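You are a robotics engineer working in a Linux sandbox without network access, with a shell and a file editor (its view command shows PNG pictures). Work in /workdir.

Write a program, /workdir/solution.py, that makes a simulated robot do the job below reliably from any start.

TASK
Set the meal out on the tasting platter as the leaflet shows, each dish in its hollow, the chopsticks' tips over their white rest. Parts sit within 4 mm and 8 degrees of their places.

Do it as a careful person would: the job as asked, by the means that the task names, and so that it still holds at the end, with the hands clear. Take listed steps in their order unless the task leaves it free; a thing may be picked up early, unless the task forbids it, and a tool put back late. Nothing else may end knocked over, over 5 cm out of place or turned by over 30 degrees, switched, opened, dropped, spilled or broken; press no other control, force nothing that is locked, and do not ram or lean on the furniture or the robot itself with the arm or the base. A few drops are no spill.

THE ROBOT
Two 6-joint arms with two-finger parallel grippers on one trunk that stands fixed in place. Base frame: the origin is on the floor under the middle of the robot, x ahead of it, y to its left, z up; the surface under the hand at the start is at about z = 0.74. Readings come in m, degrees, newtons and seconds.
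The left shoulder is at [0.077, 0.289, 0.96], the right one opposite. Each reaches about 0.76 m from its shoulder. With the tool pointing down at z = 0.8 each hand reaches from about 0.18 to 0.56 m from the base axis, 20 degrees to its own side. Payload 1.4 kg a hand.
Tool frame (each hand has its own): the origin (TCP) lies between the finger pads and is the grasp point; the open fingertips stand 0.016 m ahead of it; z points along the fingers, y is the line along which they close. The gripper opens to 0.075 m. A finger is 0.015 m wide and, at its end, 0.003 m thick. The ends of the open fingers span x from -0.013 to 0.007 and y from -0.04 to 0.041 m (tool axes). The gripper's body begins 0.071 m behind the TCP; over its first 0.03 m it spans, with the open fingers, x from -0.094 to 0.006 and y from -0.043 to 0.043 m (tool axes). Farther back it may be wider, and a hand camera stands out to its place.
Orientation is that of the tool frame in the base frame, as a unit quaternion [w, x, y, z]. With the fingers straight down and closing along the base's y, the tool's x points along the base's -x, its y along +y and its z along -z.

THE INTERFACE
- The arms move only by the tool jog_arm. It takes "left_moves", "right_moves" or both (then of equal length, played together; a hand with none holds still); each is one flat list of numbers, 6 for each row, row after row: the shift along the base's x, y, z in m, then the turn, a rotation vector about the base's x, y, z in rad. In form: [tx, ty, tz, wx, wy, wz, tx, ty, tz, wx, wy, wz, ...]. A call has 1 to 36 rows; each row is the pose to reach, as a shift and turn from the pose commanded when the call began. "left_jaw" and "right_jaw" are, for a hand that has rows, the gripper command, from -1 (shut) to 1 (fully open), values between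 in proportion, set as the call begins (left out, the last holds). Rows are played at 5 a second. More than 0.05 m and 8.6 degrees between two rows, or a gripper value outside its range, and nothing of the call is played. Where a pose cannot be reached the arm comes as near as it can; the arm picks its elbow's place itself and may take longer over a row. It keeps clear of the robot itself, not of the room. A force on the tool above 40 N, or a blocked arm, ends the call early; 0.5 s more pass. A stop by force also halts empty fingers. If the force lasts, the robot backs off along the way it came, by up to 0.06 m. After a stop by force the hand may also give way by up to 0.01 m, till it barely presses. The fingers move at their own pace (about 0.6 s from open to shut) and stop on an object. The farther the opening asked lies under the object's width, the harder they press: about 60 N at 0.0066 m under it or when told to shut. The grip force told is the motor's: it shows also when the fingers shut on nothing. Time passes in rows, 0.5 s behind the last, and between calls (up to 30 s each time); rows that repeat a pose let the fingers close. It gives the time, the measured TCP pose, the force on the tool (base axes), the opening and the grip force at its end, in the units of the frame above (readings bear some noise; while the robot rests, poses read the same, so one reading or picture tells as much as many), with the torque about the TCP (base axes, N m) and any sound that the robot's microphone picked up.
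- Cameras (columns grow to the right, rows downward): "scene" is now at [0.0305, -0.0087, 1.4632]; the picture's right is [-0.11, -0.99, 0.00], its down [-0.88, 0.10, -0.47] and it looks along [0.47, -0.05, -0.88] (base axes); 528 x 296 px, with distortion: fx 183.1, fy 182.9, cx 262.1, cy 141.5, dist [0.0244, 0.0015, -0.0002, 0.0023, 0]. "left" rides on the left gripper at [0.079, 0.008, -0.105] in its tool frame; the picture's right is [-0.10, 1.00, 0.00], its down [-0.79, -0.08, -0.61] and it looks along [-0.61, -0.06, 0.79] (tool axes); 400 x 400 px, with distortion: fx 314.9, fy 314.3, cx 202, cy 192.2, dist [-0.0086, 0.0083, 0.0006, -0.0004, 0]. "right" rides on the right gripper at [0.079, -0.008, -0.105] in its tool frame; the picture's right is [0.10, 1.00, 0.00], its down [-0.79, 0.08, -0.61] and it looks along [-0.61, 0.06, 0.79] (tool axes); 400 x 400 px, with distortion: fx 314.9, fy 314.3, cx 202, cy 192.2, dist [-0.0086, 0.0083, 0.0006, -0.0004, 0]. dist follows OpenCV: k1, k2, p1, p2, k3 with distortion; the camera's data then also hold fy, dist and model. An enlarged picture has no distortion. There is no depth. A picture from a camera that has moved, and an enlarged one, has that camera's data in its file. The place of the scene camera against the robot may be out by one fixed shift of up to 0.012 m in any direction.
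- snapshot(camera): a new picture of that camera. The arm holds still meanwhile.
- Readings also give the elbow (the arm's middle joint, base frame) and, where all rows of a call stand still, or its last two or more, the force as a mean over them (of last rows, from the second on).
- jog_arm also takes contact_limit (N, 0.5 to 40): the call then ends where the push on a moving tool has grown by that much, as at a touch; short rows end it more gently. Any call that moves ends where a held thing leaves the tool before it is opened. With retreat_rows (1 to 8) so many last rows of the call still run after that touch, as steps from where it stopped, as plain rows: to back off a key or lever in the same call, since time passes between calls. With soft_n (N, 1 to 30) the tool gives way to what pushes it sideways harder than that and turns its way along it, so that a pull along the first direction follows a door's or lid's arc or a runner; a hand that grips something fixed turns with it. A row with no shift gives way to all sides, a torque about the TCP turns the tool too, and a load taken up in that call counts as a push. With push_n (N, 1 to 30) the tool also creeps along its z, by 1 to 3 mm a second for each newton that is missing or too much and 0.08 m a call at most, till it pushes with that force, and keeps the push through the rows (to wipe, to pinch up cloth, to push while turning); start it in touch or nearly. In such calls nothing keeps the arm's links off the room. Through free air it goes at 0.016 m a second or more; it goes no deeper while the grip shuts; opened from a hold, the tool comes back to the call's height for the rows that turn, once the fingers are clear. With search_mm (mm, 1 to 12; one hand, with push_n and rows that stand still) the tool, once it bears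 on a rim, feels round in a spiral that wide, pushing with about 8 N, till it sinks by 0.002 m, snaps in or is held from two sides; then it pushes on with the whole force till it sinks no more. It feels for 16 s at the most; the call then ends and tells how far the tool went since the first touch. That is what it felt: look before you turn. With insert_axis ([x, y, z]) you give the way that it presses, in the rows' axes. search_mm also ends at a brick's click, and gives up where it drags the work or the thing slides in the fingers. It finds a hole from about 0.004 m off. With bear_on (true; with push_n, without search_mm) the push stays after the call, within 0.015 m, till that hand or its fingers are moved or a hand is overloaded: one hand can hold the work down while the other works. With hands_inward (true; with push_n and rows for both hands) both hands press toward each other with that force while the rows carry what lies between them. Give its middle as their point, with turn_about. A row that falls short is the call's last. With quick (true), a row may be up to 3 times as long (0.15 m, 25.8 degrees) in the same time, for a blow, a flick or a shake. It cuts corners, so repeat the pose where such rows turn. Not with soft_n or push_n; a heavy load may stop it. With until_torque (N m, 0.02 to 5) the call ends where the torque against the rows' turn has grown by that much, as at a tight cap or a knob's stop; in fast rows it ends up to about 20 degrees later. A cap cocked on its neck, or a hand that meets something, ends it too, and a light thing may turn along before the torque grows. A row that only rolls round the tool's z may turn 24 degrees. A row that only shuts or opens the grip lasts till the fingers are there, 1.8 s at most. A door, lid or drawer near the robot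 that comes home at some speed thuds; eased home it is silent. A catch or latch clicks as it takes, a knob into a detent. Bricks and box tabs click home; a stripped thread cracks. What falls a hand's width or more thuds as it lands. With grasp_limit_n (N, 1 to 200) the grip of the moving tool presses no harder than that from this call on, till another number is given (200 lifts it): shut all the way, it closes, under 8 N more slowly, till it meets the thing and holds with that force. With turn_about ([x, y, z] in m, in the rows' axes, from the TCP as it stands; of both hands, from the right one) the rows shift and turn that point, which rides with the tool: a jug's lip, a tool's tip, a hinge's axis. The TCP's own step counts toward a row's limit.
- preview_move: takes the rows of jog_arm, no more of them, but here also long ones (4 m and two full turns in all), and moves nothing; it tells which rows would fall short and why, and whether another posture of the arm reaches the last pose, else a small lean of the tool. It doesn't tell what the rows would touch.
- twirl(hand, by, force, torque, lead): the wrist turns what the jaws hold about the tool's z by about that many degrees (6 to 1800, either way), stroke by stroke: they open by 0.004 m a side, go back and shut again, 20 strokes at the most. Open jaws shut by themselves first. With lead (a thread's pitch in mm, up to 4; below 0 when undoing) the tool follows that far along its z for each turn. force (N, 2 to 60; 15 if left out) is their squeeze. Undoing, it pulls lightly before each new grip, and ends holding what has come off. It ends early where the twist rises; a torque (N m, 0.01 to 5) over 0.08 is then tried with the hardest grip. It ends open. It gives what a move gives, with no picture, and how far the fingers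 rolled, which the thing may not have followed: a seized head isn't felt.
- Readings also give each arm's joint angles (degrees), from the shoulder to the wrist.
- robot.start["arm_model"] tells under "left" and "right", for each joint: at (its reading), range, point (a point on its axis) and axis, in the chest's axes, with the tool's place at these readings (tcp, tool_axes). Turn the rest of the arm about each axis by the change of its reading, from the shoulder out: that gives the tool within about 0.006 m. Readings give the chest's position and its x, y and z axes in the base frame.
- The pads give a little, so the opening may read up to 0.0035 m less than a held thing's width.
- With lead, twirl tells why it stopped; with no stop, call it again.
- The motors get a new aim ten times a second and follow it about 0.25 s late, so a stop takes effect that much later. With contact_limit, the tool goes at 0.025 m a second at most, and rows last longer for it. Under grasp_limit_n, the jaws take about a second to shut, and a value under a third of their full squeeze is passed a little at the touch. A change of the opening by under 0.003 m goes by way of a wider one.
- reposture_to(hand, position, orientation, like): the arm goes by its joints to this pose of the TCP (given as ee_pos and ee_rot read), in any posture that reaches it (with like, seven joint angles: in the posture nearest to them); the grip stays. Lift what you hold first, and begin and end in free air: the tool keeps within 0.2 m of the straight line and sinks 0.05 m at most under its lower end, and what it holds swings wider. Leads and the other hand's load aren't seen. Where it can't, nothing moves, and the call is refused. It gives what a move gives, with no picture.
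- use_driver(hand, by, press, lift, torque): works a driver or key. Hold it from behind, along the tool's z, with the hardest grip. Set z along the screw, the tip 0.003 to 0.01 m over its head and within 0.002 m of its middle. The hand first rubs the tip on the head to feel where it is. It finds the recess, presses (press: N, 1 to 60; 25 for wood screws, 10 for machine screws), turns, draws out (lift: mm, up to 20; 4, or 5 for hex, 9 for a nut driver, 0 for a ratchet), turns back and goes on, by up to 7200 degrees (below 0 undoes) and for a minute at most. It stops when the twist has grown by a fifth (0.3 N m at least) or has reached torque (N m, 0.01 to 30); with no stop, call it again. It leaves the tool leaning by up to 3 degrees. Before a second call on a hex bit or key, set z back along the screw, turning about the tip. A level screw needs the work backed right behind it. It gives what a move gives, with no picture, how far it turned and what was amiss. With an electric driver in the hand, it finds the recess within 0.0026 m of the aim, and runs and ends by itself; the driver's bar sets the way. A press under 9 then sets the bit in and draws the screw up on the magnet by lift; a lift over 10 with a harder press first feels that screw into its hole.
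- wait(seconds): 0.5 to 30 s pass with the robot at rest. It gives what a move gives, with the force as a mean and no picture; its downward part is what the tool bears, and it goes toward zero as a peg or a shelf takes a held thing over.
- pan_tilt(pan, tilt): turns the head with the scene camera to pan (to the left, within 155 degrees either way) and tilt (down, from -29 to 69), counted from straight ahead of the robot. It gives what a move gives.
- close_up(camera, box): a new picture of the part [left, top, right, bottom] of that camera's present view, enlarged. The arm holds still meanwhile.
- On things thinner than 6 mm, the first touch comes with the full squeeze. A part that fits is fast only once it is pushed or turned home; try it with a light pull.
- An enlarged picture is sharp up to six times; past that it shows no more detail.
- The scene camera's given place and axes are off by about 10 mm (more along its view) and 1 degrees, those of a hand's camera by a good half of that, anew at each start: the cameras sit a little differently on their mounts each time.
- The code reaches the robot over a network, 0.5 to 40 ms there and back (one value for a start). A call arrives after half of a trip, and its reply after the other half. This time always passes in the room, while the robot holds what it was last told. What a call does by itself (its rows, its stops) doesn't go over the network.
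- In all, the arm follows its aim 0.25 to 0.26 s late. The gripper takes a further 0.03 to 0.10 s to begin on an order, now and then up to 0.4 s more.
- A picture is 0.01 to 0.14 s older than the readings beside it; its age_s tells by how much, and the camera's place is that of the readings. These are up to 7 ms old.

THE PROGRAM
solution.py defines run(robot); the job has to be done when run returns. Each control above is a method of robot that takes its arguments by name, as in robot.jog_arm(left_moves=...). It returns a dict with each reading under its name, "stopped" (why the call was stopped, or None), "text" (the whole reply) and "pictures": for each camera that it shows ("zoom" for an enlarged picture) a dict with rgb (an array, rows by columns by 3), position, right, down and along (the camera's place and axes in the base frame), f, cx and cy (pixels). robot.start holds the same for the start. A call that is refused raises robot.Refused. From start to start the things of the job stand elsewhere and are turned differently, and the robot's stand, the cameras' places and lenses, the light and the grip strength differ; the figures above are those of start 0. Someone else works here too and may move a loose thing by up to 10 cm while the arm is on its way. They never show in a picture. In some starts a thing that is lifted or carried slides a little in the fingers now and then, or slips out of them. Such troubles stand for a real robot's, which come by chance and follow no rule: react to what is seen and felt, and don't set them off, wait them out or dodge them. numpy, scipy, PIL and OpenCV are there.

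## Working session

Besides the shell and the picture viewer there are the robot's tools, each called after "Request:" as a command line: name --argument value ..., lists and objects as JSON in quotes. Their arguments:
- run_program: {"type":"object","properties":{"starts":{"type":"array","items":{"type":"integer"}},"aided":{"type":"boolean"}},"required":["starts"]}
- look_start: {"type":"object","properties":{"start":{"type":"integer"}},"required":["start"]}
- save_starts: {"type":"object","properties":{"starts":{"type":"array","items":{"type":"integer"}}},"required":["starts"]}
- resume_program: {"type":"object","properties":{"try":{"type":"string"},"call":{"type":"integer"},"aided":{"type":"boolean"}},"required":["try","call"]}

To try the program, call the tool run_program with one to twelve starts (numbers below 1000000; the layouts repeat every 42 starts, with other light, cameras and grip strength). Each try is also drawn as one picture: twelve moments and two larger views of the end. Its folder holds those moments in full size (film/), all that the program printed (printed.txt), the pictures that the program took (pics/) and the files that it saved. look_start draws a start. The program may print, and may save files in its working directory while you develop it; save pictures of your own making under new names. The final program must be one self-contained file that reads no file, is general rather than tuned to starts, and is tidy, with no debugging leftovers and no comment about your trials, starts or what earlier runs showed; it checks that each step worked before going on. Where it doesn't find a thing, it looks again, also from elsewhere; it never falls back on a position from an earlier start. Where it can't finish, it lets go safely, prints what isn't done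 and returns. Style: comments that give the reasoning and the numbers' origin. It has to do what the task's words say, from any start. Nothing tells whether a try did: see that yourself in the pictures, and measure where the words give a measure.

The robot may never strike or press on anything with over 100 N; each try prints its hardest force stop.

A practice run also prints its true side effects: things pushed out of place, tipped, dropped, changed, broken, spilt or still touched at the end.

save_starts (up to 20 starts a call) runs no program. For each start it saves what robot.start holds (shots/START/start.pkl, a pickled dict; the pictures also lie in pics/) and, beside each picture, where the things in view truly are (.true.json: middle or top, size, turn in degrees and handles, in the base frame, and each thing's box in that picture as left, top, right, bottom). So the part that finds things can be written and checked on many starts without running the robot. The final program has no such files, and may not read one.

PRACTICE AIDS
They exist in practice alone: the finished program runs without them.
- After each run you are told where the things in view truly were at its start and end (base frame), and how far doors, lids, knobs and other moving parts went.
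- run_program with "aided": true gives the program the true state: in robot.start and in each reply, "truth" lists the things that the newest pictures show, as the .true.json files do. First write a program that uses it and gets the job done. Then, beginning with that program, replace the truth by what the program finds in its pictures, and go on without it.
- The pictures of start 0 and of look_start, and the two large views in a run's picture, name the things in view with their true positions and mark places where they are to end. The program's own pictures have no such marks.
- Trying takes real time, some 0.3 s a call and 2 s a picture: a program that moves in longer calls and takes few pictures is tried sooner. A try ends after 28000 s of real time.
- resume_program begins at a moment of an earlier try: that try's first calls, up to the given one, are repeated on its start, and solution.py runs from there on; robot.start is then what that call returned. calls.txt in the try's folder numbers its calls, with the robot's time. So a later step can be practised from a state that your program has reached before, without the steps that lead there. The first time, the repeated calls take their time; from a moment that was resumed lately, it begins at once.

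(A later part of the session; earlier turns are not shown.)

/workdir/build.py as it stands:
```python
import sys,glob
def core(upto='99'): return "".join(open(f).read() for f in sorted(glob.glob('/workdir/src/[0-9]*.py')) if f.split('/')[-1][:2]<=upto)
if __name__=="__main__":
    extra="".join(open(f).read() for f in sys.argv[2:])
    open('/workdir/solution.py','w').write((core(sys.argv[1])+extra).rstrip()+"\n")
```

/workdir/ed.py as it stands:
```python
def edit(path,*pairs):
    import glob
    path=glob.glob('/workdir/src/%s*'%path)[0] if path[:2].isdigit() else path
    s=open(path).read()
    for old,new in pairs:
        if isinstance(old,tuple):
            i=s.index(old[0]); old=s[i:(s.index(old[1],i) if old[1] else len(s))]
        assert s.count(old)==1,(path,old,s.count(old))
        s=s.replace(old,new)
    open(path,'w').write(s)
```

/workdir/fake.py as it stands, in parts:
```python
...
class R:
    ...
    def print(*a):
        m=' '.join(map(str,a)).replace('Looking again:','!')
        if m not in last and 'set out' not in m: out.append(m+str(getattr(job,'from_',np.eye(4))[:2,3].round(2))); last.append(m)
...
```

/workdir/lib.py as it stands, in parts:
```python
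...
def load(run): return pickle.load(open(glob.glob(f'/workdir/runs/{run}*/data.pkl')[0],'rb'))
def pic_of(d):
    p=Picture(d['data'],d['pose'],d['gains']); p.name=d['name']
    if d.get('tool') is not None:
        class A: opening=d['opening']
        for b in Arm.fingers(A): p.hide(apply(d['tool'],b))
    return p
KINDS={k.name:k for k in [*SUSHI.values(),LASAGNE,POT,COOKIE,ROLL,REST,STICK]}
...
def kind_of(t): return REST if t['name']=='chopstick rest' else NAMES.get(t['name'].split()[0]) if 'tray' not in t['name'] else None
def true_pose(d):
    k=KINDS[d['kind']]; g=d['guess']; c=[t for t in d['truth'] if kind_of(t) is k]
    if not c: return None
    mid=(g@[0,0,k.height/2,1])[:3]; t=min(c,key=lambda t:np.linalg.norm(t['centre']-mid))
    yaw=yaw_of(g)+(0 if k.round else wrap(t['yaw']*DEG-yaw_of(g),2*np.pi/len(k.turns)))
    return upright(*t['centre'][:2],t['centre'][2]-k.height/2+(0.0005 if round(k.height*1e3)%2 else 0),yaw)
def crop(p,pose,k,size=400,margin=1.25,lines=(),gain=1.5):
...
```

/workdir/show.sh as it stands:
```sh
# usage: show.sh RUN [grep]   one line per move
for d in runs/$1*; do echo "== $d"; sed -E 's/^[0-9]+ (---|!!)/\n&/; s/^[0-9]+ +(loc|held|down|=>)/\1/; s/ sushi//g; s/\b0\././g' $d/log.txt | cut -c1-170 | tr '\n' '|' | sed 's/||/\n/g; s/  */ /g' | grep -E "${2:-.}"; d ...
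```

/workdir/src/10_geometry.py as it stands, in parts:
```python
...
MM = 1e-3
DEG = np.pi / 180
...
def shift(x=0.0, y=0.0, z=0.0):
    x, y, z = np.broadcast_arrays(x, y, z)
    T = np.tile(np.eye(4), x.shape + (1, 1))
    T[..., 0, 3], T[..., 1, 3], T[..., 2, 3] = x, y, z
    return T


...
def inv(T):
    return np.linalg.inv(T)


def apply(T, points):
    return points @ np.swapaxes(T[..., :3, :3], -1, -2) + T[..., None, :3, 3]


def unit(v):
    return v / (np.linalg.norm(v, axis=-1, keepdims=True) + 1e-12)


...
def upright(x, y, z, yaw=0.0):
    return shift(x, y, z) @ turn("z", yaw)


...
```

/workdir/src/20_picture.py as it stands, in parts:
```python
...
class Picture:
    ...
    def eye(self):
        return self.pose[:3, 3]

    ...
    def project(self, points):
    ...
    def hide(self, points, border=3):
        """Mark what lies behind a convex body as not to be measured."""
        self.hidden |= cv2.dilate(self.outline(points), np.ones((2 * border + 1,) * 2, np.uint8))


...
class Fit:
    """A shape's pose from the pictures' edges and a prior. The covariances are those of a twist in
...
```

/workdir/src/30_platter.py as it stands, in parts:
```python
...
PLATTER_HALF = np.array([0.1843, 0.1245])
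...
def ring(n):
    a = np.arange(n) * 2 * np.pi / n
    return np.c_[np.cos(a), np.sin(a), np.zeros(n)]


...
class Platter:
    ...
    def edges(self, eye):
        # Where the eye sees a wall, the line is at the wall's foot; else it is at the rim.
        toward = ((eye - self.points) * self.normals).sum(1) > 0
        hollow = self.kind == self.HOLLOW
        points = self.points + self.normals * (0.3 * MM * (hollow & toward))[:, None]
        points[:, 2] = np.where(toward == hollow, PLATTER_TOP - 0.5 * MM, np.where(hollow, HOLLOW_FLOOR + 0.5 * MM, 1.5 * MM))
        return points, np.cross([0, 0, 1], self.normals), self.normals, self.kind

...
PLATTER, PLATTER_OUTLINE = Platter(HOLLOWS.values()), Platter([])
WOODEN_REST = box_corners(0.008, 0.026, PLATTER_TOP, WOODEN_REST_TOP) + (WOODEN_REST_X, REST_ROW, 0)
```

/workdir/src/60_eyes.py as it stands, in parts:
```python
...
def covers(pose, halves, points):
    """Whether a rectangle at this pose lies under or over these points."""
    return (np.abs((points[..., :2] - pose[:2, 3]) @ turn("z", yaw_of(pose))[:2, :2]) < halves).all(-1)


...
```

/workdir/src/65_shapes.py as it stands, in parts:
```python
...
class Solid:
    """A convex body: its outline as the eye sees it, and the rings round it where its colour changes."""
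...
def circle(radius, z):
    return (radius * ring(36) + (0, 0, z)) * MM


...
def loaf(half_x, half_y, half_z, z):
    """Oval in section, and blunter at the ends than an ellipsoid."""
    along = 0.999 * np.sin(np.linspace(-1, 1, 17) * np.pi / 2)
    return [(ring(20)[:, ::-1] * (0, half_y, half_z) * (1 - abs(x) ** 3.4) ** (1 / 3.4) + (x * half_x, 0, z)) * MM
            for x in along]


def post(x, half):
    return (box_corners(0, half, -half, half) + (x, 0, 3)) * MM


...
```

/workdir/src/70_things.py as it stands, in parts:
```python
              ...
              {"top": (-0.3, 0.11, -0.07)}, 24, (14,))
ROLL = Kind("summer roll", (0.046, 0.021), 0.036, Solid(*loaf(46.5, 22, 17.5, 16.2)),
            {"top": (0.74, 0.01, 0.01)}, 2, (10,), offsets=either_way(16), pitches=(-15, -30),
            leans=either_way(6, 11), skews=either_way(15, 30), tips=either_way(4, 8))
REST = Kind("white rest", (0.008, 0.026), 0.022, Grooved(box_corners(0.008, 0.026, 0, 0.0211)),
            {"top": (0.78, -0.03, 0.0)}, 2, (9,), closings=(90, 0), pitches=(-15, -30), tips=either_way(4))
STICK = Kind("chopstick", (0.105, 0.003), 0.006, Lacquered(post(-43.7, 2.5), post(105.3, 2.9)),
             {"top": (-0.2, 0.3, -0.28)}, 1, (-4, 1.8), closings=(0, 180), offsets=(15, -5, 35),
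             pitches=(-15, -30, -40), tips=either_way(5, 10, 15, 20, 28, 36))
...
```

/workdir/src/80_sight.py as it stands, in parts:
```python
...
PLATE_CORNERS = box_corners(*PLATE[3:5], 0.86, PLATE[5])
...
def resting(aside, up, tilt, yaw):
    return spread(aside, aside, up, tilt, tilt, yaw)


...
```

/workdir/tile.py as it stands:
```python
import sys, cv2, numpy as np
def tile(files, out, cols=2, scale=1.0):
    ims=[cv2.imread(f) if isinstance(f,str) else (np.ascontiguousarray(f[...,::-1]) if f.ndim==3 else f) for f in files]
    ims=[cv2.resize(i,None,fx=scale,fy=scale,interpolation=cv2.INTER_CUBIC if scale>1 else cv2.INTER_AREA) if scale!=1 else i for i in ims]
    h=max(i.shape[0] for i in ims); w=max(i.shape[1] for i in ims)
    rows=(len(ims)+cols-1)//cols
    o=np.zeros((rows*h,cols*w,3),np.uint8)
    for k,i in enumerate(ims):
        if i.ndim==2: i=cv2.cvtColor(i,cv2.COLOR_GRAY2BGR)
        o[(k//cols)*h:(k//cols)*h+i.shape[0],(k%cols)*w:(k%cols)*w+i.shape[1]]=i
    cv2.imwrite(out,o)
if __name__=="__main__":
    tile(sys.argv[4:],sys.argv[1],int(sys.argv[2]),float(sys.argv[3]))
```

View /workdir/my/a.png

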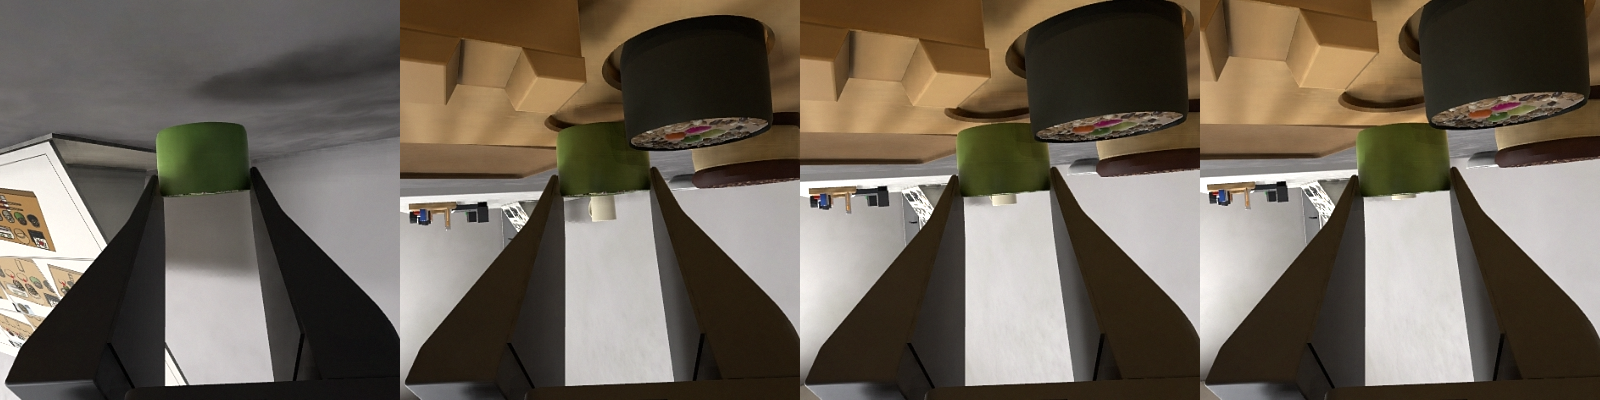

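```bash
cd /workdir; cat src/40_calibration.py | sed -n '1,75p'; grep -l -i "slipped" runs/*/log.txt runs/*/printed.txt 2>/dev/null; cat > t.py <<'EOF'
from lib import *
ims=[]
for st in (2,3,4,5,6,7,10,15):
    D=load(f'019_start{st}'); d=[x for x in D if x['tag']=='close'][-1]; p=pic_of(d); P=[P for n,P in d['things'] if 'roll' in n][0]
    d['kind']='summer roll'; d['guess']=P; T=true_pose(d); pl=[t for t in d['truth'] if 'platter' in t['name']][0]
    T=shift(*(d['platter'][:2,3]-pl['centre'][:2]))@T
    e=lambda P:apply(P,ROLL.shape.edges(apply(inv(P),p.eye[None])[0])[0])
    ims.append(crop(p,T,ROLL,380,1.1,[(e(T),(0,255,0)),(e(P),(255,0,255))]))
    print(st,((P-T)[:3,3]*1e3).round(1),p.focal,p.size)
tile(ims,'my/a.png',4)
EOF
OMP_NUM_THREADS=1 python3 t.py
```

```text
# ---------------------------------------------------------------- calibration

class Calibration:
    """One Kalman filter over all that the readings get wrong, fed by every view of the platter.

    It holds the platter's place, the scene camera's error and, for each arm: the error of
    its base, the joints' zero errors, their sag under the arm's weight, their play, a small rest
    that wanders with the posture, and the error of the camera's mount."""

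    WANDER = np.array([0.06, 0.08, 0.1, 0.12, 0.1, 0.1]) * DEG
    # What one view cannot be trusted beyond, however many edges it has.
    VIEW_FLOOR = spread(0.25 * MM, 0.25 * MM, 0.5 * MM, 0.1 * DEG, 0.1 * DEG, 0.06 * DEG)

    def __init__(self):
        blocks = {"platter": (np.zeros(3), [0.05, 0.05, 10 * DEG]),
                  "scene": (np.zeros(6), [0.014] * 3 + [1.2 * DEG] * 3)}
        for side in SIDE:
            blocks[side, "base"] = ([3 * MM, 0, -6 * MM, 0, -1.1 * DEG, 0], [9 * MM, 3 * MM, 3 * MM] + [0.4 * DEG] * 3)
            blocks[side, "zero"] = (np.array([0, 0.6, -0.7, 0, 0, 0]) * DEG,
                                    np.array([0.3, 0.7, 0.7, 2.5, 1.2, 2.5]) * DEG)
            blocks[side, "sag"] = (np.array([0.3, 0.55, 0.75, 0.85]) * DEG, np.array([0.12, 0.3, 0.2, 0.2]) * DEG)
            blocks[side, "play"] = (np.array([0.19, 0.06, 0.04, 0.05, 0.11, 0.06]) * DEG, np.full(6, 0.04 * DEG))
            blocks[side, "wander"] = (np.zeros(6), self.WANDER)
            blocks[side, "mount"] = (np.zeros(6), [0.006] * 3 + [0.5 * DEG] * 3)
        self.x = np.concatenate([mean for mean, _ in blocks.values()])
        self.P = spread(*np.concatenate([sigma for _, sigma in blocks.values()]))
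        ends = np.cumsum([len(mean) for mean, _ in blocks.values()])
        self.at = {name: slice(end - len(blocks[name][0]), end) for name, end in zip(blocks, ends)}

    def part(self, name, x=None):
        return (self.x if x is None else x)[..., self.at[name]]

    def platter(self, x=None):
        px, py, yaw = np.moveaxis(self.part("platter", x), -1, 0)
        return upright(px, py, TABLE, yaw)

    def joint_error(self, side, q, slack, x=None):
        slope = q[..., 1:4].sum(-1)
        # How far upper arm, forearm and hand stand out from the joints that carry them.
        upper, fore = np.sin(q[..., 1]), np.sin(q[..., 1] + q[..., 2] - ELBOW_CRANK)
        hand = np.sin(slope) * np.cos(q[..., 4])
        load = np.stack([upper + 0.6 * fore + 0.18 * hand, fore + 0.3 * hand, hand,
                         np.cos(slope) * np.sin(q[..., 4])], -1)
        error = (self.part((side, "zero"), x) + self.part((side, "wander"), x)
                 - self.part((side, "play"), x) * slack + 0 * q)
        error[..., 1:5] += self.part((side, "sag"), x) * load
        return error

    def base(self, side, x=None):
        return shift(*shoulder(side)) @ twist(self.part((side, "base"), x)) @ shift(*-shoulder(side))

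    def tool(self, side, q, slack, x=None):
        return self.base(side, x) @ forward(side, q + self.joint_error(side, q, slack, x))

    def mount(self, side, x=None):
        return camera_mount(side) @ twist(self.part((side, "mount"), x))

    def joints(self, side, pose, slack=0.0):
        """The readings at which the tool truly has this pose."""
        true = inverse(side, inv(self.base(side)) @ pose)
        return true - self.joint_error(side, true - self.joint_error(side, true, slack), slack)

    def jacobian(self, model, x):
        """How the twist of a pose (or a plain vector) that model(x) gives changes with the state."""
        now, near = model(x), model(x + 1e-6 * np.eye(len(x)))
        return (untwist(inv(now) @ near) if now.ndim == 2 else near - now).T / 1e-6

    def doubt(self, model):
        H = self.jacobian(model, self.x)
        return H @ self.P @ H.T + self.VIEW_FLOOR

    def learn_pose(self, model, pose, covariance):
        """Take in a pose that was fitted with doubt(model) as its prior."""
        x = self.x
        for _ in range(3):
2 [-2.  -0.3 -0. ] [964.3 964.3] [528 296]
3 [-2.4  0.3 -0.1] [786.1 786.1] [528 296]
4 [-2.5  0.1 -0. ] [865.8 865.8] [528 296]
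5 [-1.8  0.7 -0. ] [858.2 858.2] [528 296]
6 [ 2.8 -0.9 -0. ] [776.4 776.4] [528 296]
7 [-2.1  0.8 -0. ] [864.4 864.4] [528 296]
10 [-2.9 -0.3 -0. ] [813.2 813.2] [528 296]
15 [ 1.1 -0.2  0. ] [757.2 757.2] [528 296]
```

View /workdir/my/a.png

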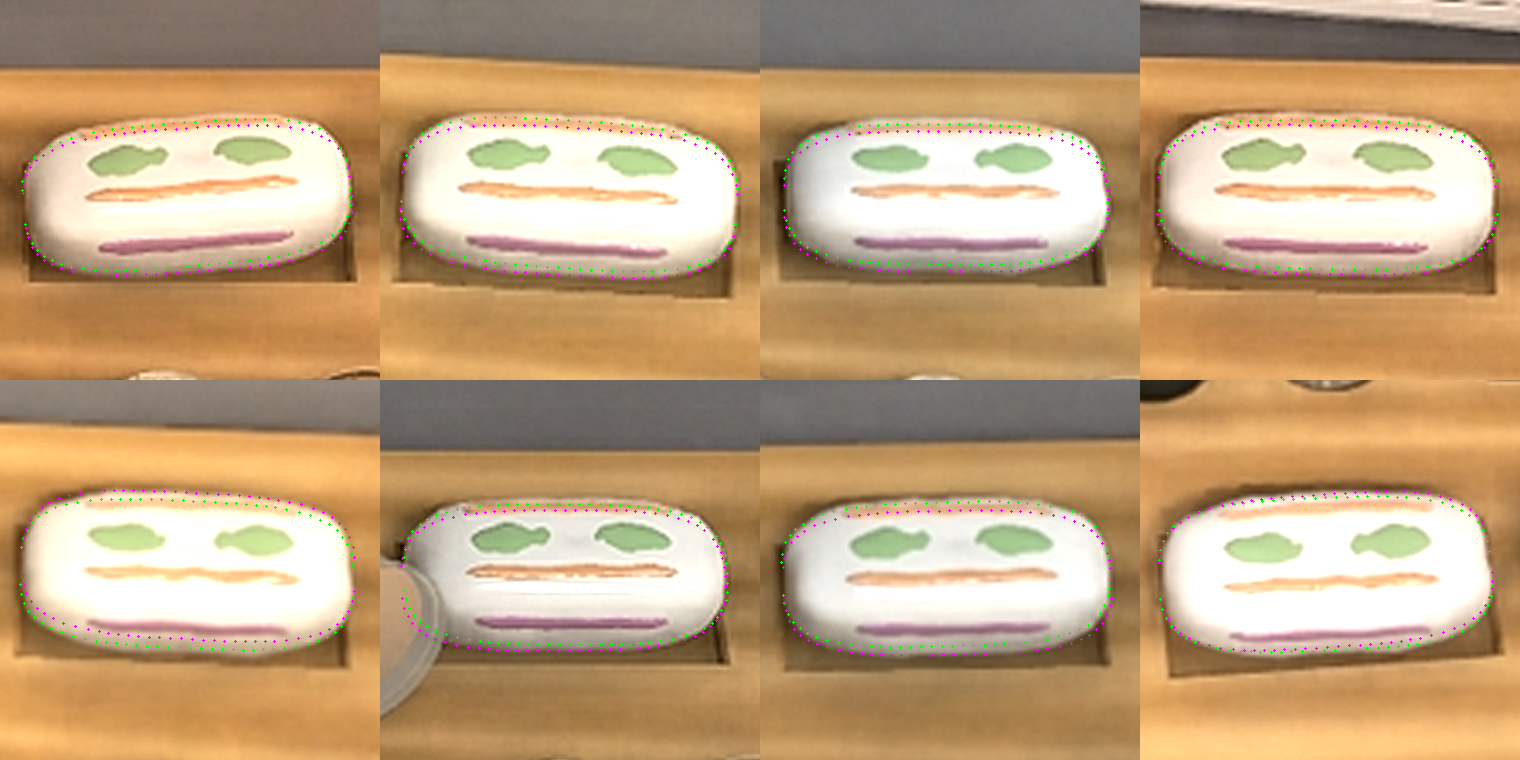

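```bash
cd /workdir; cat tune.py; cat > t.py <<'EOF'
from lib import *
from scipy.optimize import least_squares
def loaf2(hx,hy,hz,z,pe,ps):
    along=0.999*np.sin(np.linspace(-1,1,17)*np.pi/2); r=ring(24)[:,::-1]; r=r/((np.abs(r)**ps).sum(1,keepdims=True))**(1/ps)
    return [(r*(0,hy,hz)*(1-abs(x)**pe)**(1/pe)+(x*hx,0,z))*MM for x in along]
S=[]
for f in sorted(glob.glob('runs/019*/data.pkl')+glob.glob('runs/018*/data.pkl')):
    D=pickle.load(open(f,'rb')); c=[d for d in D if d['tag']=='close'][-1:]+[d for d in D if d['tag']=='close'][2:3]
    for d in [d for d in D if d['kind']=='summer roll' and d['tag']=='locate'][:4]+c:
        if d['tag']=='close':
            P=[P for n,P in d['things'] if 'roll' in n]
            if not P or not covers(d['platter'],PLATTER_HALF,P[0][:3,3]): continue
            d['kind']='summer roll'; d['guess']=P[0]
        T=true_pose(d); pl=[t for t in d['truth'] if 'platter' in t['name']]
        if T is None or not pl: continue
        T=shift(*(d['platter'][:2,3]-pl[0]['centre'][:2]))@T; p=pic_of(d)
        for n,P in d['things']:
            if 'roll' not in n and np.linalg.norm(P[:3,3]-p.eye)<np.linalg.norm(T[:3,3]-p.eye) and d['tag']!='close': p.hide(apply(P,KINDS[n].hull),1)
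        S.append((d['tag'],bool(covers(d['platter'],PLATTER_HALF,T[:3,3])),p,T))
print(len(S))
def ev(par,show=False):
    sh=Solid(*loaf2(*par)); R=[]
    for tag,on,p,T in S:
        f=Fit(sh,[p],T,resting(3*MM,(0.5 if tag=='close' else 1.5)*MM,1*DEG,3*DEG),reaches=(5,4,3))
        e=(f.pose-T)@ROLL.middle; ray=unit((T[:3,3]-p.eye)*(1,1,0)); R.append((tag=='close',on,f.share,e[:3]@ray*1e3,np.cross(ray,e[:3])[2]*1e3,e[2]*1e3))
    R=np.array(R); print(par,end=': ')
    for m in (R[:,0]==1,(R[:,0]==0)&(R[:,1]==1),R[:,1]==0): print(R[m,2].mean().round(2),R[m,3:].mean(0).round(1),R[m,3:].std(0).round(1),end=' | ')
    print()
ev((46.5,22,17.5,16.2,3.4,2))
for par in [(46.5,22,17.5,16.2,3.4,2.5),(46.5,22,17.5,16.2,3.4,3),(46.5,22,18,17,3.4,2.5),(46.5,22,18,17,3.4,3),(46.5,21.5,18,17.5,3.4,3),(46.5,22,18,17.5,3.4,3.4),(46,21,18,18,3.4,3.4)]: ev(par)
pickle.dump([(a,b,(p.raw,p.pose,p.focal,p.centre,p.distortion,p.hidden,p.colour),T) for a,b,p,T in S[:0]],open('/tmp/x.pkl','wb'))
EOF
OMP_NUM_THREADS=1 python3 t.py
```

```text
from lib import *
import time,collections
def sushi(r0,r1,z0,z1): return Solid(circle(r0,z0),circle(r1,z1),seams=[circle(r1,z1)])
def roll(a,b,c,z,p):
    xs=np.sin(np.linspace(-1,1,17)*np.pi/2)**1*0.999; p=p/4
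    return Solid(*[oval(a*x,b*(1-abs(x)**p)**(1/p),c*(1-abs(x)**p)**(1/p),z) for x in xs])
M={'nori sushi':(sushi,[18.2,18.1,0,24]),'cucumber sushi':(sushi,[18.2,18,0,24]),'sesame sushi':(sushi,[18.7,18,0,24]),
 'sauce pot':(lambda r0,z0,r1,z1,rs,zs:Solid(circle(r0,z0),circle(r1,z1),seams=[circle(rs,zs)],clear=True),[20.5,1,27.5,32.5,24,24]),
 'cookie':(lambda r0,z0,r1,z1,zs:Solid(circle(r0,z0),circle(r1,z1),seams=[circle(r1,zs)]),[27.9,1.5,27.5,32,25]),
 'lasagne':(lambda h0,z0,h1,z1,c,zs:Solid(square(h0,c,z0),square(h1,c,z1),seams=[square(h1,c,zs)]),[26.7,.5,26.7,34,4.5,30]),
 'summer roll':(roll,[46,21,18,18,14]),
 'white rest':(lambda a,b,z0,z1:Grooved(box_corners(a,b,z0,z1)*MM),[8,26,0,21.5]),
 'chopstick':(lambda x0,h0,x1,h1:Lacquered(post(x0,h0),post(x1,h1)),[-44,2.3,105,2.9])}
def samples(name,pat):
    S=[]; cnt=collections.Counter()
    for f in sorted(glob.glob(f'runs/{pat}*/data.pkl')):
        if 'start15' in f and '013' in f: continue
        for d in pickle.load(open(f,'rb')):
            if d['kind']!=name or d['tag'] not in('locate','held'): continue
            T=true_pose(d)
            if T is None or np.linalg.norm((T-d['guess'])[:3,3])>0.006 or not covers(d['platter'],PLATTER_HALF+0.07*(name=='chopstick'),T[:3,3]): continue
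            t=min(d['truth'],key=lambda t:np.linalg.norm(t['centre']-(T@KINDS[name].middle)[:3]))
            if t['tilt']>3 and name!='chopstick': continue
            if d['tag']=='held': T[:3,:3]=d['guess'][:3,:3]; h=KINDS[name].height/2; T[:3,3]+=(0,0,h)-T[:3,2]*h
            cnt[f,d['tag']]+=1
            if cnt[f,d['tag']]<=2: S.append((pic_of(d),T,d))
    return S
if __name__=='__main__':
  for name in sys.argv[2:]:
    name=[k for k in M if name in k][0]; make,p=M[name]; p=np.array(p,float); t0=time.time()
    S=samples(name,sys.argv[1])[:40]; k=KINDS[name]
    cov=spread(1*MM,1*MM,0.7*MM,1*DEG,1*DEG,1*DEG)
    def ev(p,poses):
        sh=make(*p); tot=[]; out=[]; sh_=[]
        for (pic,T,d),st in zip(S,poses):
            f=Fit(sh,[pic],T,cov,start=st,reaches=(3,) if st is not None else (6,4,3)); e=Edges(sh,f.pose,pic,2)
            o,s=e.peaks(np.zeros(len(e.local)),2); tot.append(np.mean(np.clip(s-0.5,0,1)*np.exp(-0.5*(o/0.8)**2))); out.append(f.pose); sh_.append(f.share)
        E=np.array([((P-T)@k.middle)[:3] for P,(_,T,_) in zip(out,S)])*1e3
        ray=np.array([unit((T[:3,3]-pic.eye)*(1,1,0)) for pic,T,_ in S]); E=np.c_[(E*ray).sum(1),np.cross(ray,E)[:,2],E[:,2]]
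        return np.mean(tot)-0.03*np.minimum((E**2).sum(1),9).mean(),out,E,sh_
    best,poses,E,sh=ev(p,[None]*len(S)); b0=best
    for step in (1,0.5,0.25):
        for rep in range(4):
            ch=False
            moves=list(np.eye(len(p)))+([np.array([1,1,0,0]),np.array([0,0,1,1])] if 'sushi' in name else [])
            for m in moves:
                for sg in (1,-1):
                    q=p+m*sg*step; r=ev(q,poses)
                    if r[0]>best+0.001: (best,poses,E,sh),p,ch=r,q,True; break
            if not ch: break
    print(name,len(S),'%.2f->%.2f'%(b0,best),p,'err',E.mean(0),E.std(0),'share',np.percentile(sh,[0,50]),'%.0fs'%(time.time()-t0),flush=True)
50
(46.5, 22, 17.5, 16.2, 3.4, 2): 0.77 [-1.3 -0.2 -0.1] [1.3 0.4 0. ] | 0.84 [-0.1  0.2  0. ] [0.6 0.7 0.6] | 0.82 [0.5 0.5 0.1] [0.9 1.2 0.8] | 
(46.5, 22, 17.5, 16.2, 3.4, 2.5): 0.95 [-0.3 -0.2 -0. ] [0.6 0.6 0. ] | 0.9 [ 0.1  0.  -0.8] [0.9 0.7 0.8] | 0.86 [ 1.   0.6 -0.9] [0.7 1.  0.8] | 
(46.5, 22, 17.5, 16.2, 3.4, 3): 0.92 [-0.1 -0.  -0.1] [0.6 0.4 0. ] | 0.9 [ 0.8  0.  -1.6] [0.6 0.6 0.5] | 0.88 [ 1.7  0.5 -1.8] [0.8 1.1 0.6] | 
(46.5, 22, 18, 17, 3.4, 2.5): 0.95 [-0.8 -0.1 -0. ] [0.6 0.6 0. ] | 0.9 [ 0.2  0.  -1.6] [0.8 0.7 0.7] | 0.88 [ 1.1  0.5 -1.7] [0.7 1.1 0.7] | 
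(46.5, 22, 18, 17, 3.4, 3): 0.87 [-0.6  0.  -0.1] [0.6 0.5 0. ] | 0.89 [ 0.8  0.  -2.4] [0.7 0.6 0.4] | 0.87 [ 1.7  0.5 -2.6] [0.9 1.1 0.6] | 
(46.5, 21.5, 18, 17.5, 3.4, 3): 0.92 [-1.  -0.2 -0.1] [0.6 0.6 0. ] | 0.92 [ 0.2  0.1 -1.7] [0.6 0.6 0.3] | 0.91 [ 0.9  0.5 -1.8] [0.8 1.  0.5] | 
(46.5, 22, 18, 17.5, 3.4, 3.4): 0.7 [-0.5  0.3 -0. ] [0.9 0.5 0. ] | 0.83 [ 1.1  0.  -3.2] [1.  0.5 0.4] | 0.8 [ 1.8  0.5 -3.2] [0.9 1.1 0.5] | 
(46, 21, 18, 18, 3.4, 3.4): 0.97 [-1.4 -0.2 -0.1] [0.6 0.4 0. ] | 0.94 [-0.5  0.1 -1.1] [0.6 0.5 0.5] | 0.92 [ 0.1  0.4 -1.2] [0.8 1.1 0.6] | 
```

```bash
cd /workdir; sed -i 's/^for par in .*/for par in [(46,21,18,16.6,3.4,3.4),(46.3,21.2,18,16.6,3.4,3.2),(46.3,21.2,17.6,16.6,3.4,3.4),(46.3,21,17.6,16.6,3.3,3.3),(46.3,21.2,17.6,16.6,3.7,3.4),(46.3,21.2,17.2,16.6,3.4,3.4),(46.3,21,17.5,16.6,3.6,3.6)]: ev(par)/; /^ev((/d' t.py; OMP_NUM_THREADS=1 python3 t.py
```

```text
50
(46, 21, 18, 16.6, 3.4, 3.4): 0.98 [-0.4 -0.2 -0.1] [0.6 0.4 0. ] | 0.94 [-0.2  0.1 -0.2] [0.6 0.5 0.3] | 0.92 [ 0.3  0.4 -0.4] [0.8 1.  0.5] | 
(46.3, 21.2, 18, 16.6, 3.4, 3.2): 0.97 [-0.4 -0.2 -0.1] [0.6 0.4 0. ] | 0.94 [ 0.1  0.1 -0.6] [0.5 0.6 0.3] | 0.93 [ 0.7  0.4 -0.7] [0.8 1.  0.5] | 
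(46.3, 21.2, 17.6, 16.6, 3.4, 3.4): 0.96 [-0.4 -0.2 -0.1] [0.6 0.5 0. ] | 0.95 [ 0.1  0.1 -0.7] [0.5 0.5 0.2] | 0.92 [ 0.7  0.5 -0.8] [0.8 1.  0.5] | 
(46.3, 21, 17.6, 16.6, 3.3, 3.3): 0.99 [-0.5 -0.2 -0. ] [0.6 0.5 0. ] | 0.92 [-0.5  0.1  0.1] [0.6 0.5 0.3] | 0.93 [0.1 0.4 0. ] [0.9 1.1 0.4] | 
(46.3, 21.2, 17.6, 16.6, 3.7, 3.4): 0.85 [-0.5  0.1 -0. ] [0.6 0.5 0. ] | 0.84 [ 0.6  0.1 -1.4] [0.7 0.5 0.4] | 0.82 [ 1.2  0.5 -1.2] [0.8 0.9 0.4] | 
(46.3, 21.2, 17.2, 16.6, 3.4, 3.4): 0.98 [-0.4 -0.2 -0.1] [0.6 0.5 0. ] | 0.94 [-0.   0.1 -0.5] [0.5 0.5 0.3] | 0.92 [ 0.6  0.5 -0.6] [0.8 1.  0.5] | 
(46.3, 21, 17.5, 16.6, 3.6, 3.6): 0.86 [-0.4  0.  -0.1] [0.6 0.4 0. ] | 0.86 [ 0.4  0.1 -1.1] [0.7 0.5 0.4] | 0.83 [ 1.   0.5 -0.9] [0.8 0.9 0.4] | 
```

```bash
cd /workdir; bash show.sh 019_start6 | cut -c1-430 | sed -n '10,40p' | grep -E 'nori|white|!!|summer'; bash show.sh 019_start2 chopst | cut -c1-430
```

```text
300 --- nori [63.0 33.3] .96 left tilt 20|loc .93 [-1.7 1.0 1.0]|loc .00 [-16.7 61.0 1.0]|305 back_off open 52.60 [63.1 33.3 79.1]
306 !! Looking again: the nori is not where it was
315 --- nori [64.6 27.3] 1.36 left tilt 28|loc .97 [-.3 1.2 -.8]|loc .91 [1.1 1.6 -1.2]|held 1.00 1.00 d [-.6 -.2 -.6] e [.7 2.4 -.8] 1 |326 back_off open 37.10 [64.5 27.6 78.0]|327 RELAY/BACK [64.6 27.3 74.0]|held 1.00 1.00 d [-.6 -.2 -.6] e [.5 .0 -.6] 1 |down [.0 -.6 -.4] F 2.00 tilt 28
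333 !! Looking again: the left hand has no free way|343 survey summer [3.0 -.9 -.0] 0 nori s [-1.5 -1.9 .5] 0
343 --- nori [64.2 27.2] 2.14 left tilt 35|loc .95 [-.6 -.2 -.1]|loc .97 [-2.3 .3 1.3]|held 1.00 1.00 d [.1 -.1 -.4] e [-1.4 .6 1.2] 1 |held .96 .96 d [.2 .0 -.3] e [1.6 -1.0 -.4] 1 |down [.7 -.7 .4] F 1.70 tilt 35|372 survey nori s [-1.5 -1.7 .5] 0|=> seen [-1.1 -.2 -.0] 0d true [-2.2 .8 -.5] tilt 0
372 --- cucumber [46.3 25.7] .04 left tilt 0|loc .87 [-1.5 -1.2 1.3]|loc .95 [-1.6 -.8 1.1]|held 1.00 1.00 d [-.1 .1 -.1] e [-2.2 -1.2 .1] 0 |held 1.00 1.00 d [-.1 -.0 .0] e [-.5 -1.1 .4] 0 |held 1.00 1.00 d [-.1 .0 -.0] e [-.4 -.7 -.6] 1 |held 1.00 1.00 d [-.1 -.0 -.0] e [-.7 -.9 -.0] 0 |down [-.2 .1 .0] F 1.30 tilt 0|405 survey summer [2.9 -.8 -.0] 0 nori s [-1.5 -1.5 .5] 0|=> seen [-.2 -1.1 .0] 0d true [-.5 .5 -.5] tilt 0
432 --- sesame [46.1 39.6] .09 left tilt 0|loc .93 [-1.9 -1.5 .7]|loc .81 [-1.6 -1.5 .7]|held .83 .85 d [.0 -.2 -.1] e [-1.3 -3.0 -.9] 0 |held .90 .93 d [.1 -.1 .2] e [-.7 -1.4 -.5] 0 |held .93 .93 d [.1 -.1 .2] e [.1 -1.9 -.9] 1 |down [-.1 -.2 -.5] F 2.70 tilt 0|462 survey summer [2.9 -.8 -.0] 0 nori s [-1.6 -1.6 .5] 0|=> seen [.3 .7 .0] 0d true [-.4 1.3 -.5] tilt 0
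462 --- sesame [38.7 19.8] .21 left tilt 10|loc .76 [-1.5 -1.6 .6]|loc .80 [-1.6 -1.5 .6]|held .86 .84 d [-.4 .2 -.4] e [-1.0 -2.2 .1] 0 |held .86 .95 d [-.5 .2 -.1] e [1.6 -.9 -.7] 1 |down [.0 -.6 .0] F 1.50 tilt 10|489 survey summer [2.9 -.8 -.0] 0|=> seen [.1 -.8 -.0] 0d true [-1.3 .0 -.5] tilt 0
489 --- white rest [23.0 -43.1] .98 right tilt 0|loc .98 [4.9 -.4 -.7]|loc .18 [4.9 -.4 -.7]|494 back_off open 67.80 [22.7 -43.0 78.6]
495 !! Looking again: the white rest is not where it was|504 survey summer [2.9 -.8 -.0] 0
504 --- white rest [23.0 -43.1] 3.90 right tilt 0|loc .95 [5.1 -.5 -.7]|loc .24 [5.1 -.5 -.7]|509 back_off open 67.80 [22.8 -43.2 78.3]
510 !! Looking again: the white rest is not where it was|519 survey summer [2.9 -.8 -.0] 0 nori s [-1.7 -1.7 .5] 0
519 --- white rest [23.0 -43.1] 5.12 right tilt 30|loc 1.00 [4.6 -.5 .0]|loc 1.00 [5.8 -1.2 -1.3]|held .92 .96 d [-.1 .0 .1] e [5.1 -1.7 -.9] 1 |529 RELAY/BACK [35.8 4.8 76.2]|held .85 .85 d [.3 .0 .2] e [-.4 -1.2 .7] 2 |held .88 .88 d [.2 .0 .2] e [.2 -.8 1.2] 1 |held .81 .85 d [.2 .0 .2] e [-.4 -1.1 .9] 2 |held .88 .88 d [.2 .0 .2] e [-.2 -1.2 1.1] 1 |down [1.3 1.4 2.7] F 1.90 tilt 30|561 survey summer [2.9 -.8 -.0] 0 white 
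561 --- white rest [36.0 4.9] .38 left tilt 0|loc .98 [.3 -1.4 -1.5]|loc .98 [.2 -1.5 -1.1]|held 1.00 1.00 d [-.3 -.1 -.2] e [.7 -1.9 -1.7] 0 |held 1.00 .96 d [-.2 -.1 -.2] e [.3 -2.6 -2.4] 0 |down [-.6 -.1 .1] F .90 tilt 0|586 survey summer [2.9 -.8 -.0] 0 nori s [-1.6 -1.6 .5] 0|=> seen [-.2 .6 -.0] 1d true [-1.1 1.8 .0] tilt 0
586 --- chopstick [26.3 4.9] .14 right tilt 0|loc 1.00 [-.2 -4.4 -.2]|loc 1.00 [-.1 -4.4 -.0]|held 1.00 1.00 d [.3 .1 .4] e [-.3 -4.0 -.5] 0 |held 1.00 1.00 d [.4 .2 .4] e [1.1 -2.3 .1] 0 |down [.1 .4 .1] F 2.30 tilt 0|615 survey summer [-5.6 .9 3.0] 0 nori s [-1.6 -1.5 .5] 0|=> seen [-.3 3.0 -.1] 0d true [-.6 3.1 .0] tilt 0
615 --- summer roll [49.6 -7.8] .53 right tilt 10|loc .30 [-5.6 .9 3.0]|618 back_off open 58.00 [49.1 -9.0 85.9]
619 !! Looking again: the summer roll is not where it was
628 --- chopstick [34.0 -3.3] .07 left tilt 0|loc 1.00 [.6 .6 -.2]|loc 1.00 [.2 .5 -.2]|held 1.00 1.00 d [-1.6 .1 -1.1] e [.7 -.7 .5] 1 |held .94 .97 d [-1.6 .2 -1.1] e [1.4 -.7 -.1] 1 |down [-1.2 .2 1.0] F 1.90 tilt 0|653 survey summer [-5.5 .8 3.0] 0 nori s [-1.7 -1.8 .5] 0|=> seen [-1.5 1.1 -.1] 0d true [-1.6 1.1 .0] tilt 0
653 --- summer roll [49.6 -7.8] .53 right tilt 10|loc .37 [-5.5 .8 3.0]|656 back_off open 58.00 [49.4 -9.0 85.7]
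657 !! Looking again: the summer roll is not where it was|666 survey summer [-5.5 .8 3.0] 0 nori s [-1.6 -1.5 .5] 0
666 --- summer roll [49.6 -7.8] .53 right tilt 10|loc .38 [-5.5 .8 3.0]|669 back_off open 58.00 [49.3 -9.2 86.1]
670 !! Looking again: the summer roll is not where it was|679 survey summer [2.9 -.8 -.0] 0
679 --- chopstick [24.0 5.1] .17 right tilt 5|loc 1.00 [-.2 -4.1 .0]|loc 1.00 [.4 -4.1 .2]|held .97 .97 d [-.5 .2 -.6] e [1.0 -5.1 -.6] 6 |held 1.00 1.00 d [-.4 .2 -.5] e [.1 -2.7 -.2] 1 |down [.8 -.7 -.0] F 3.10 tilt 1|707 survey summer [2.8 -.9 -.0] 0 nori s [-1.6 -1.6 .5] 0|=> seen [.4 1.8 -.1] 0d true [.4 2.1 .0] tilt 0
707 !! The meal is set out.|
== runs/019_start2
449 --- chopstick [31.8 5.5] .32 right tilt 0|loc 1.00 [1.3 -.7 -.2]|loc 1.00 [2.2 -1.1 -.5]|held 1.00 1.00 d [.1 .0 .1] e [1.2 -2.8 -1.0] 0 |held 1.00 1.00 d [.1 .1 .1] e [.7 -2.6 -1.4] 5 |down [-1.3 -.2 -1.0] F 2.20 tilt 5|=> seen [-2.6 4.0 -.1] 0d true [-2.5 3.1 .0] tilt 0
477 --- chopstick [45.6 -.0] .21 right tilt 5|loc 1.00 [.9 -.9 -.1]|loc 1.00 [1.6 -2.0 -.4]|held 1.00 1.00 d [.2 .0 .2] e [.5 -2.7 -1.1] 5 |held 1.00 1.00 d [.2 .0 .2] e [.7 -2.2 -.2] 1 |held 1.00 1.00 d [.2 -.0 .2] e [1.3 -2.6 .2] 0 |down [.5 .9 .3] F 1.60 tilt 1|=> seen [-1.3 4.7 -.0] 0d true [-.5 3.1 .0] tilt 0
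507 --- chopstick [45.7 .1] .21 right tilt 5|loc 1.00 [.2 -.5 -.1]|loc 1.00 [.3 -1.1 .0]|held 1.00 1.00 d [.0 .1 .0] e [.3 -2.0 -.8] 7 |held 1.00 1.00 d [.0 .1 .0] e [1.0 -2.4 -1.3] 7 |down [-.4 -.4 -.2] F 1.90 tilt 5|=> seen [-1.0 2.8 -.0] 0d true [-.5 2.0 .0] tilt 0
532 --- chopstick [34.2 5.7] .30 right tilt 10|loc 1.00 [1.6 -.2 -.2]|loc 1.00 [1.7 -.4 -.4]|held 1.00 1.00 d [.2 .1 .2] e [1.4 -1.1 -1.1] 0 |held 1.00 1.00 d [.2 .2 .2] e [.4 -1.7 -1.2] 1 |held 1.00 1.00 d [.2 .3 .2] e [.8 -2.8 -1.5] 1 |down [.7 1.5 -1.3] F 1.40 tilt 10|=> seen [-.4 5.5 -.0] 0d true [.5 4.0 .0] tilt 0
562 --- chopstick [48.2 .1] .36 right tilt 10|loc 1.00 [.2 -.9 -.3]|loc 1.00 [-.1 -1.0 -.8]|held 1.00 1.00 d [.2 .2 .2] e [.1 -1.8 -1.3] 1 |held 1.00 1.00 d [.2 .1 .2] e [.5 -1.6 -1.6] 1 |held 1.00 1.00 d [.2 .2 .2] e [.7 -2.6 -.9] 1 |held 1.00 1.00 d [.2 .1 .3] e [-.0 -2.3 -1.1] 0 |down [.2 .7 -.5] F 1.70 tilt 10|=> seen [-.7 3.8 -.0] 0d true [-.5 3.0 .0] tilt 0
594 --- chopstick [48.2 -.0] .37 right tilt 10|loc 1.00 [.8 -1.5 -.3]|loc 1.00 [.6 -1.7 -.6]|held 1.00 1.00 d [.2 .1 .2] e [.2 -1.6 -1.5] 1 |held 1.00 1.00 d [.2 .2 .2] e [.5 -1.1 -1.5] 1 |down [.4 -.0 -1.9] F 2.70 tilt 10|=> seen [-.6 2.4 -.1] 0d true [.5 1.0 .0] tilt 0
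```

```bash
cd /workdir; cat > t.py <<'EOF'
from ed import edit
edit('65',(("def loaf(","def post("),'''def loaf(half_x, half_y, half_z, z, power=3.3):
    """A superellipsoid: between an ellipsoid and a box."""
    section = ring(24)[:, ::-1]
    section = section / np.linalg.norm(section, power, axis=1, keepdims=True) * (0, half_y, half_z)
    return [(section * (1 - abs(x) ** power) ** (1 / power) + (x * half_x, 0, z)) * MM
            for x in 0.999 * np.sin(np.linspace(-1, 1, 17) * np.pi / 2)]


'''))
edit('70',("loaf(46.5, 22, 17.5, 16.2)","loaf(46.2, 21, 17.6, 16.6)"))
EOF
python3 t.py; cat > t.py <<'EOF'
from lib import *
ims=[]
for st,calls in ((2,(465,495,548)),(6,(600,692)),(4,(470,))):
    D=load(f'019_start{st}')
    for c in calls:
        d=min([x for x in D if x['tag']=='held' and x['kind']=='chopstick' and covers(x['platter'],PLATTER_HALF,x['tool'][:3,3])],key=lambda x:abs(x['call']-c)); p=pic_of(d)
        pl=[t for t in d['truth'] if 'platter' in t['name']][0]; S=shift(*(d['platter'][:2,3]-pl['centre'][:2]))
        im=cv2.resize(np.uint8(np.clip(p.raw*1.5,0,255)),None,fx=1.6,fy=1.6,interpolation=cv2.INTER_CUBIC)
        def dots(pts,col):
            for q in p.project(pts): 
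                if np.abs(q).max()<2000: cv2.circle(im,tuple(int(v) for v in np.round((q+.5)*1.6-.5)),1,col,-1)
        e=lambda sh,P:apply(P,sh.edges(apply(inv(P),p.eye[None])[0])[0])
        dots(e(PLATTER,d['platter']),(0,255,255)); dots(apply(d['platter'],WOODEN_REST),(255,255,255))
        for t in d['truth']:
            k=kind_of(t)
            if k and k is not STICK: dots(e(k.shape,S@upright(*t['centre'][:2],t['centre'][2]-k.height/2,t['yaw']*DEG)),(0,255,0))
        dots(e(STICK.shape,d['guess']),(255,0,255))
        ims.append(im[:460]); print(st,d['call'],((d['guess']-S@true_pose(d))[:3,3]*1e3).round(1))
tile(ims,'my/a.png',3)
EOF
OMP_NUM_THREADS=1 python3 t.py
```

```text
2 464 [ 1.1 -2.5 -1.3]
2 494 [ 1.3 -2.4  0.4]
2 549 [ 1.1 -2.7 -1.3]
6 602 [ 1.3 -1.9  0.5]
6 694 [ 0.3 -3.1 -0.6]
4 474 [ 1.1 -2.3 -1.6]
```

View /workdir/my/a.png

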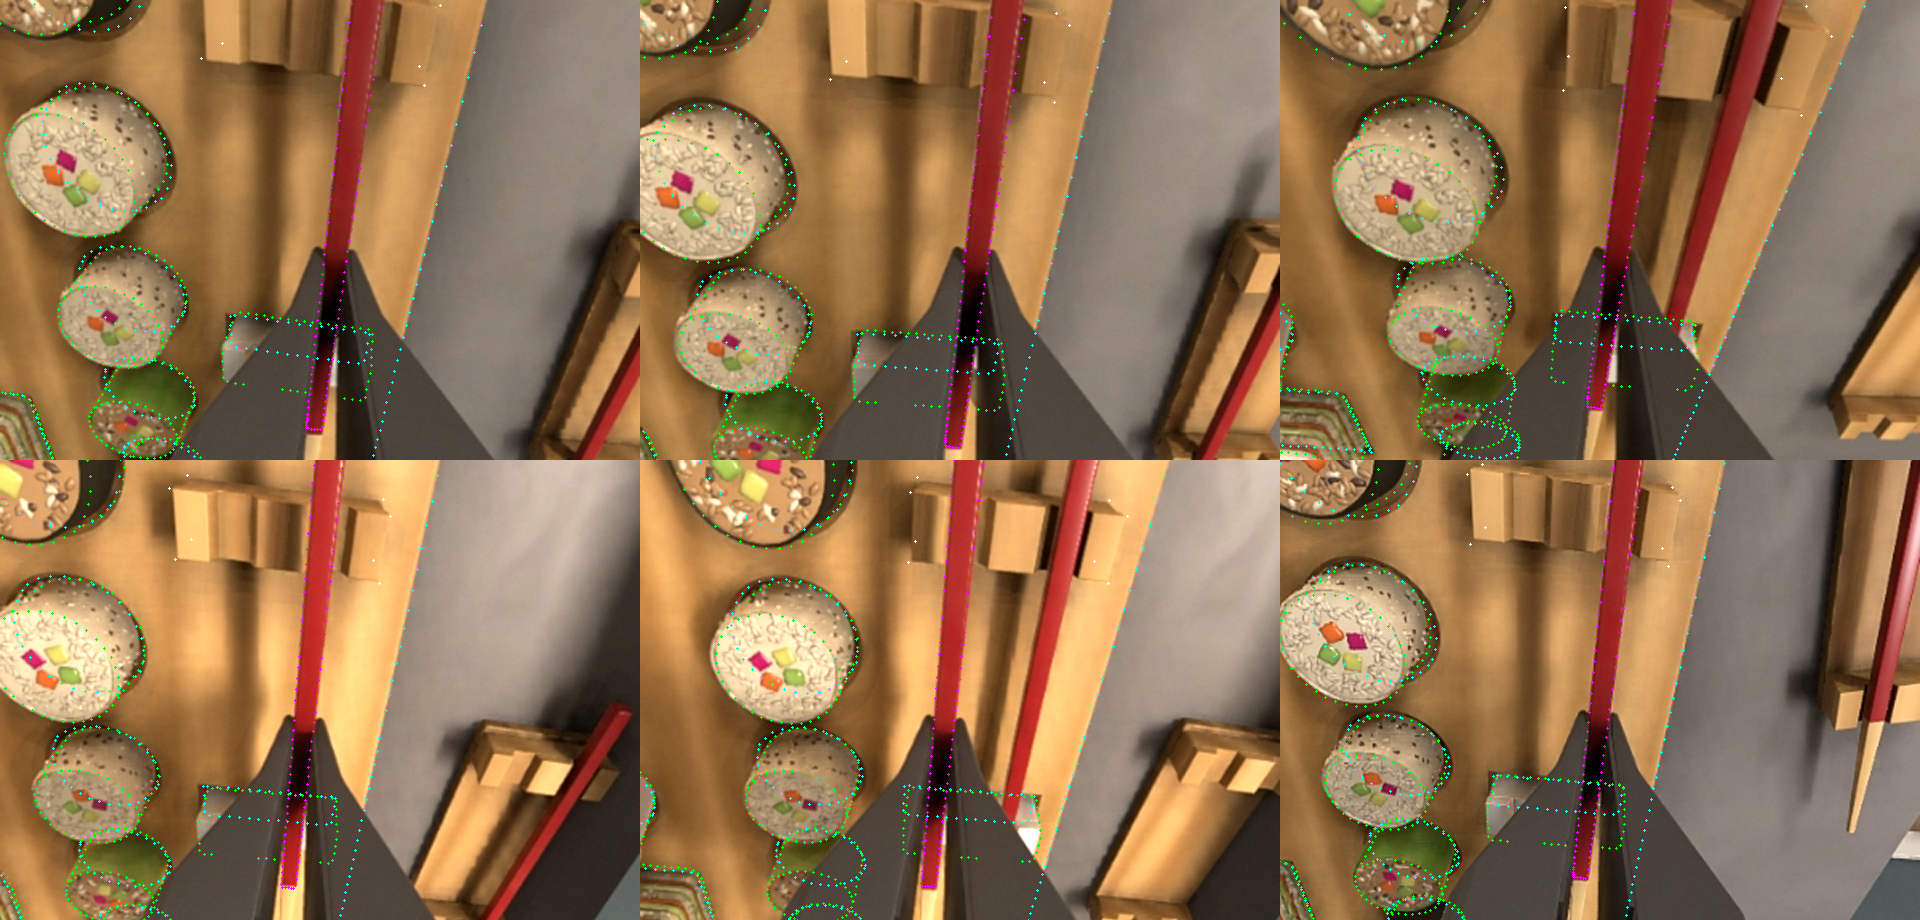

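```bash
cd /workdir; cat > t.py <<'EOF'
from lib import *
ims=[]
D=load('019_start6')
for d in [x for x in D if x['tag']=='locate' and x['kind']=='white rest'][:4]:
    p=pic_of(d); p.hide(PLATE_CORNERS); im=np.uint8(np.clip(p.raw*1.5,0,255)); im[p.hidden>0,0]=120
    for q in p.project(apply(d['guess'],REST.shape.edges(apply(inv(d['guess']),p.eye[None])[0])[0])): cv2.circle(im,tuple(int(v) for v in np.round(q)),1,(0,255,0),-1)
    ims.append(im); print(p.eye)
tile(ims,'my/a.png',4)
EOF
OMP_NUM_THREADS=1 python3 t.py
```

```text
[ 0.14 -0.42  0.94]
[ 0.14 -0.41  0.89]
[ 0.15 -0.42  0.94]
[ 0.14 -0.42  0.89]
```

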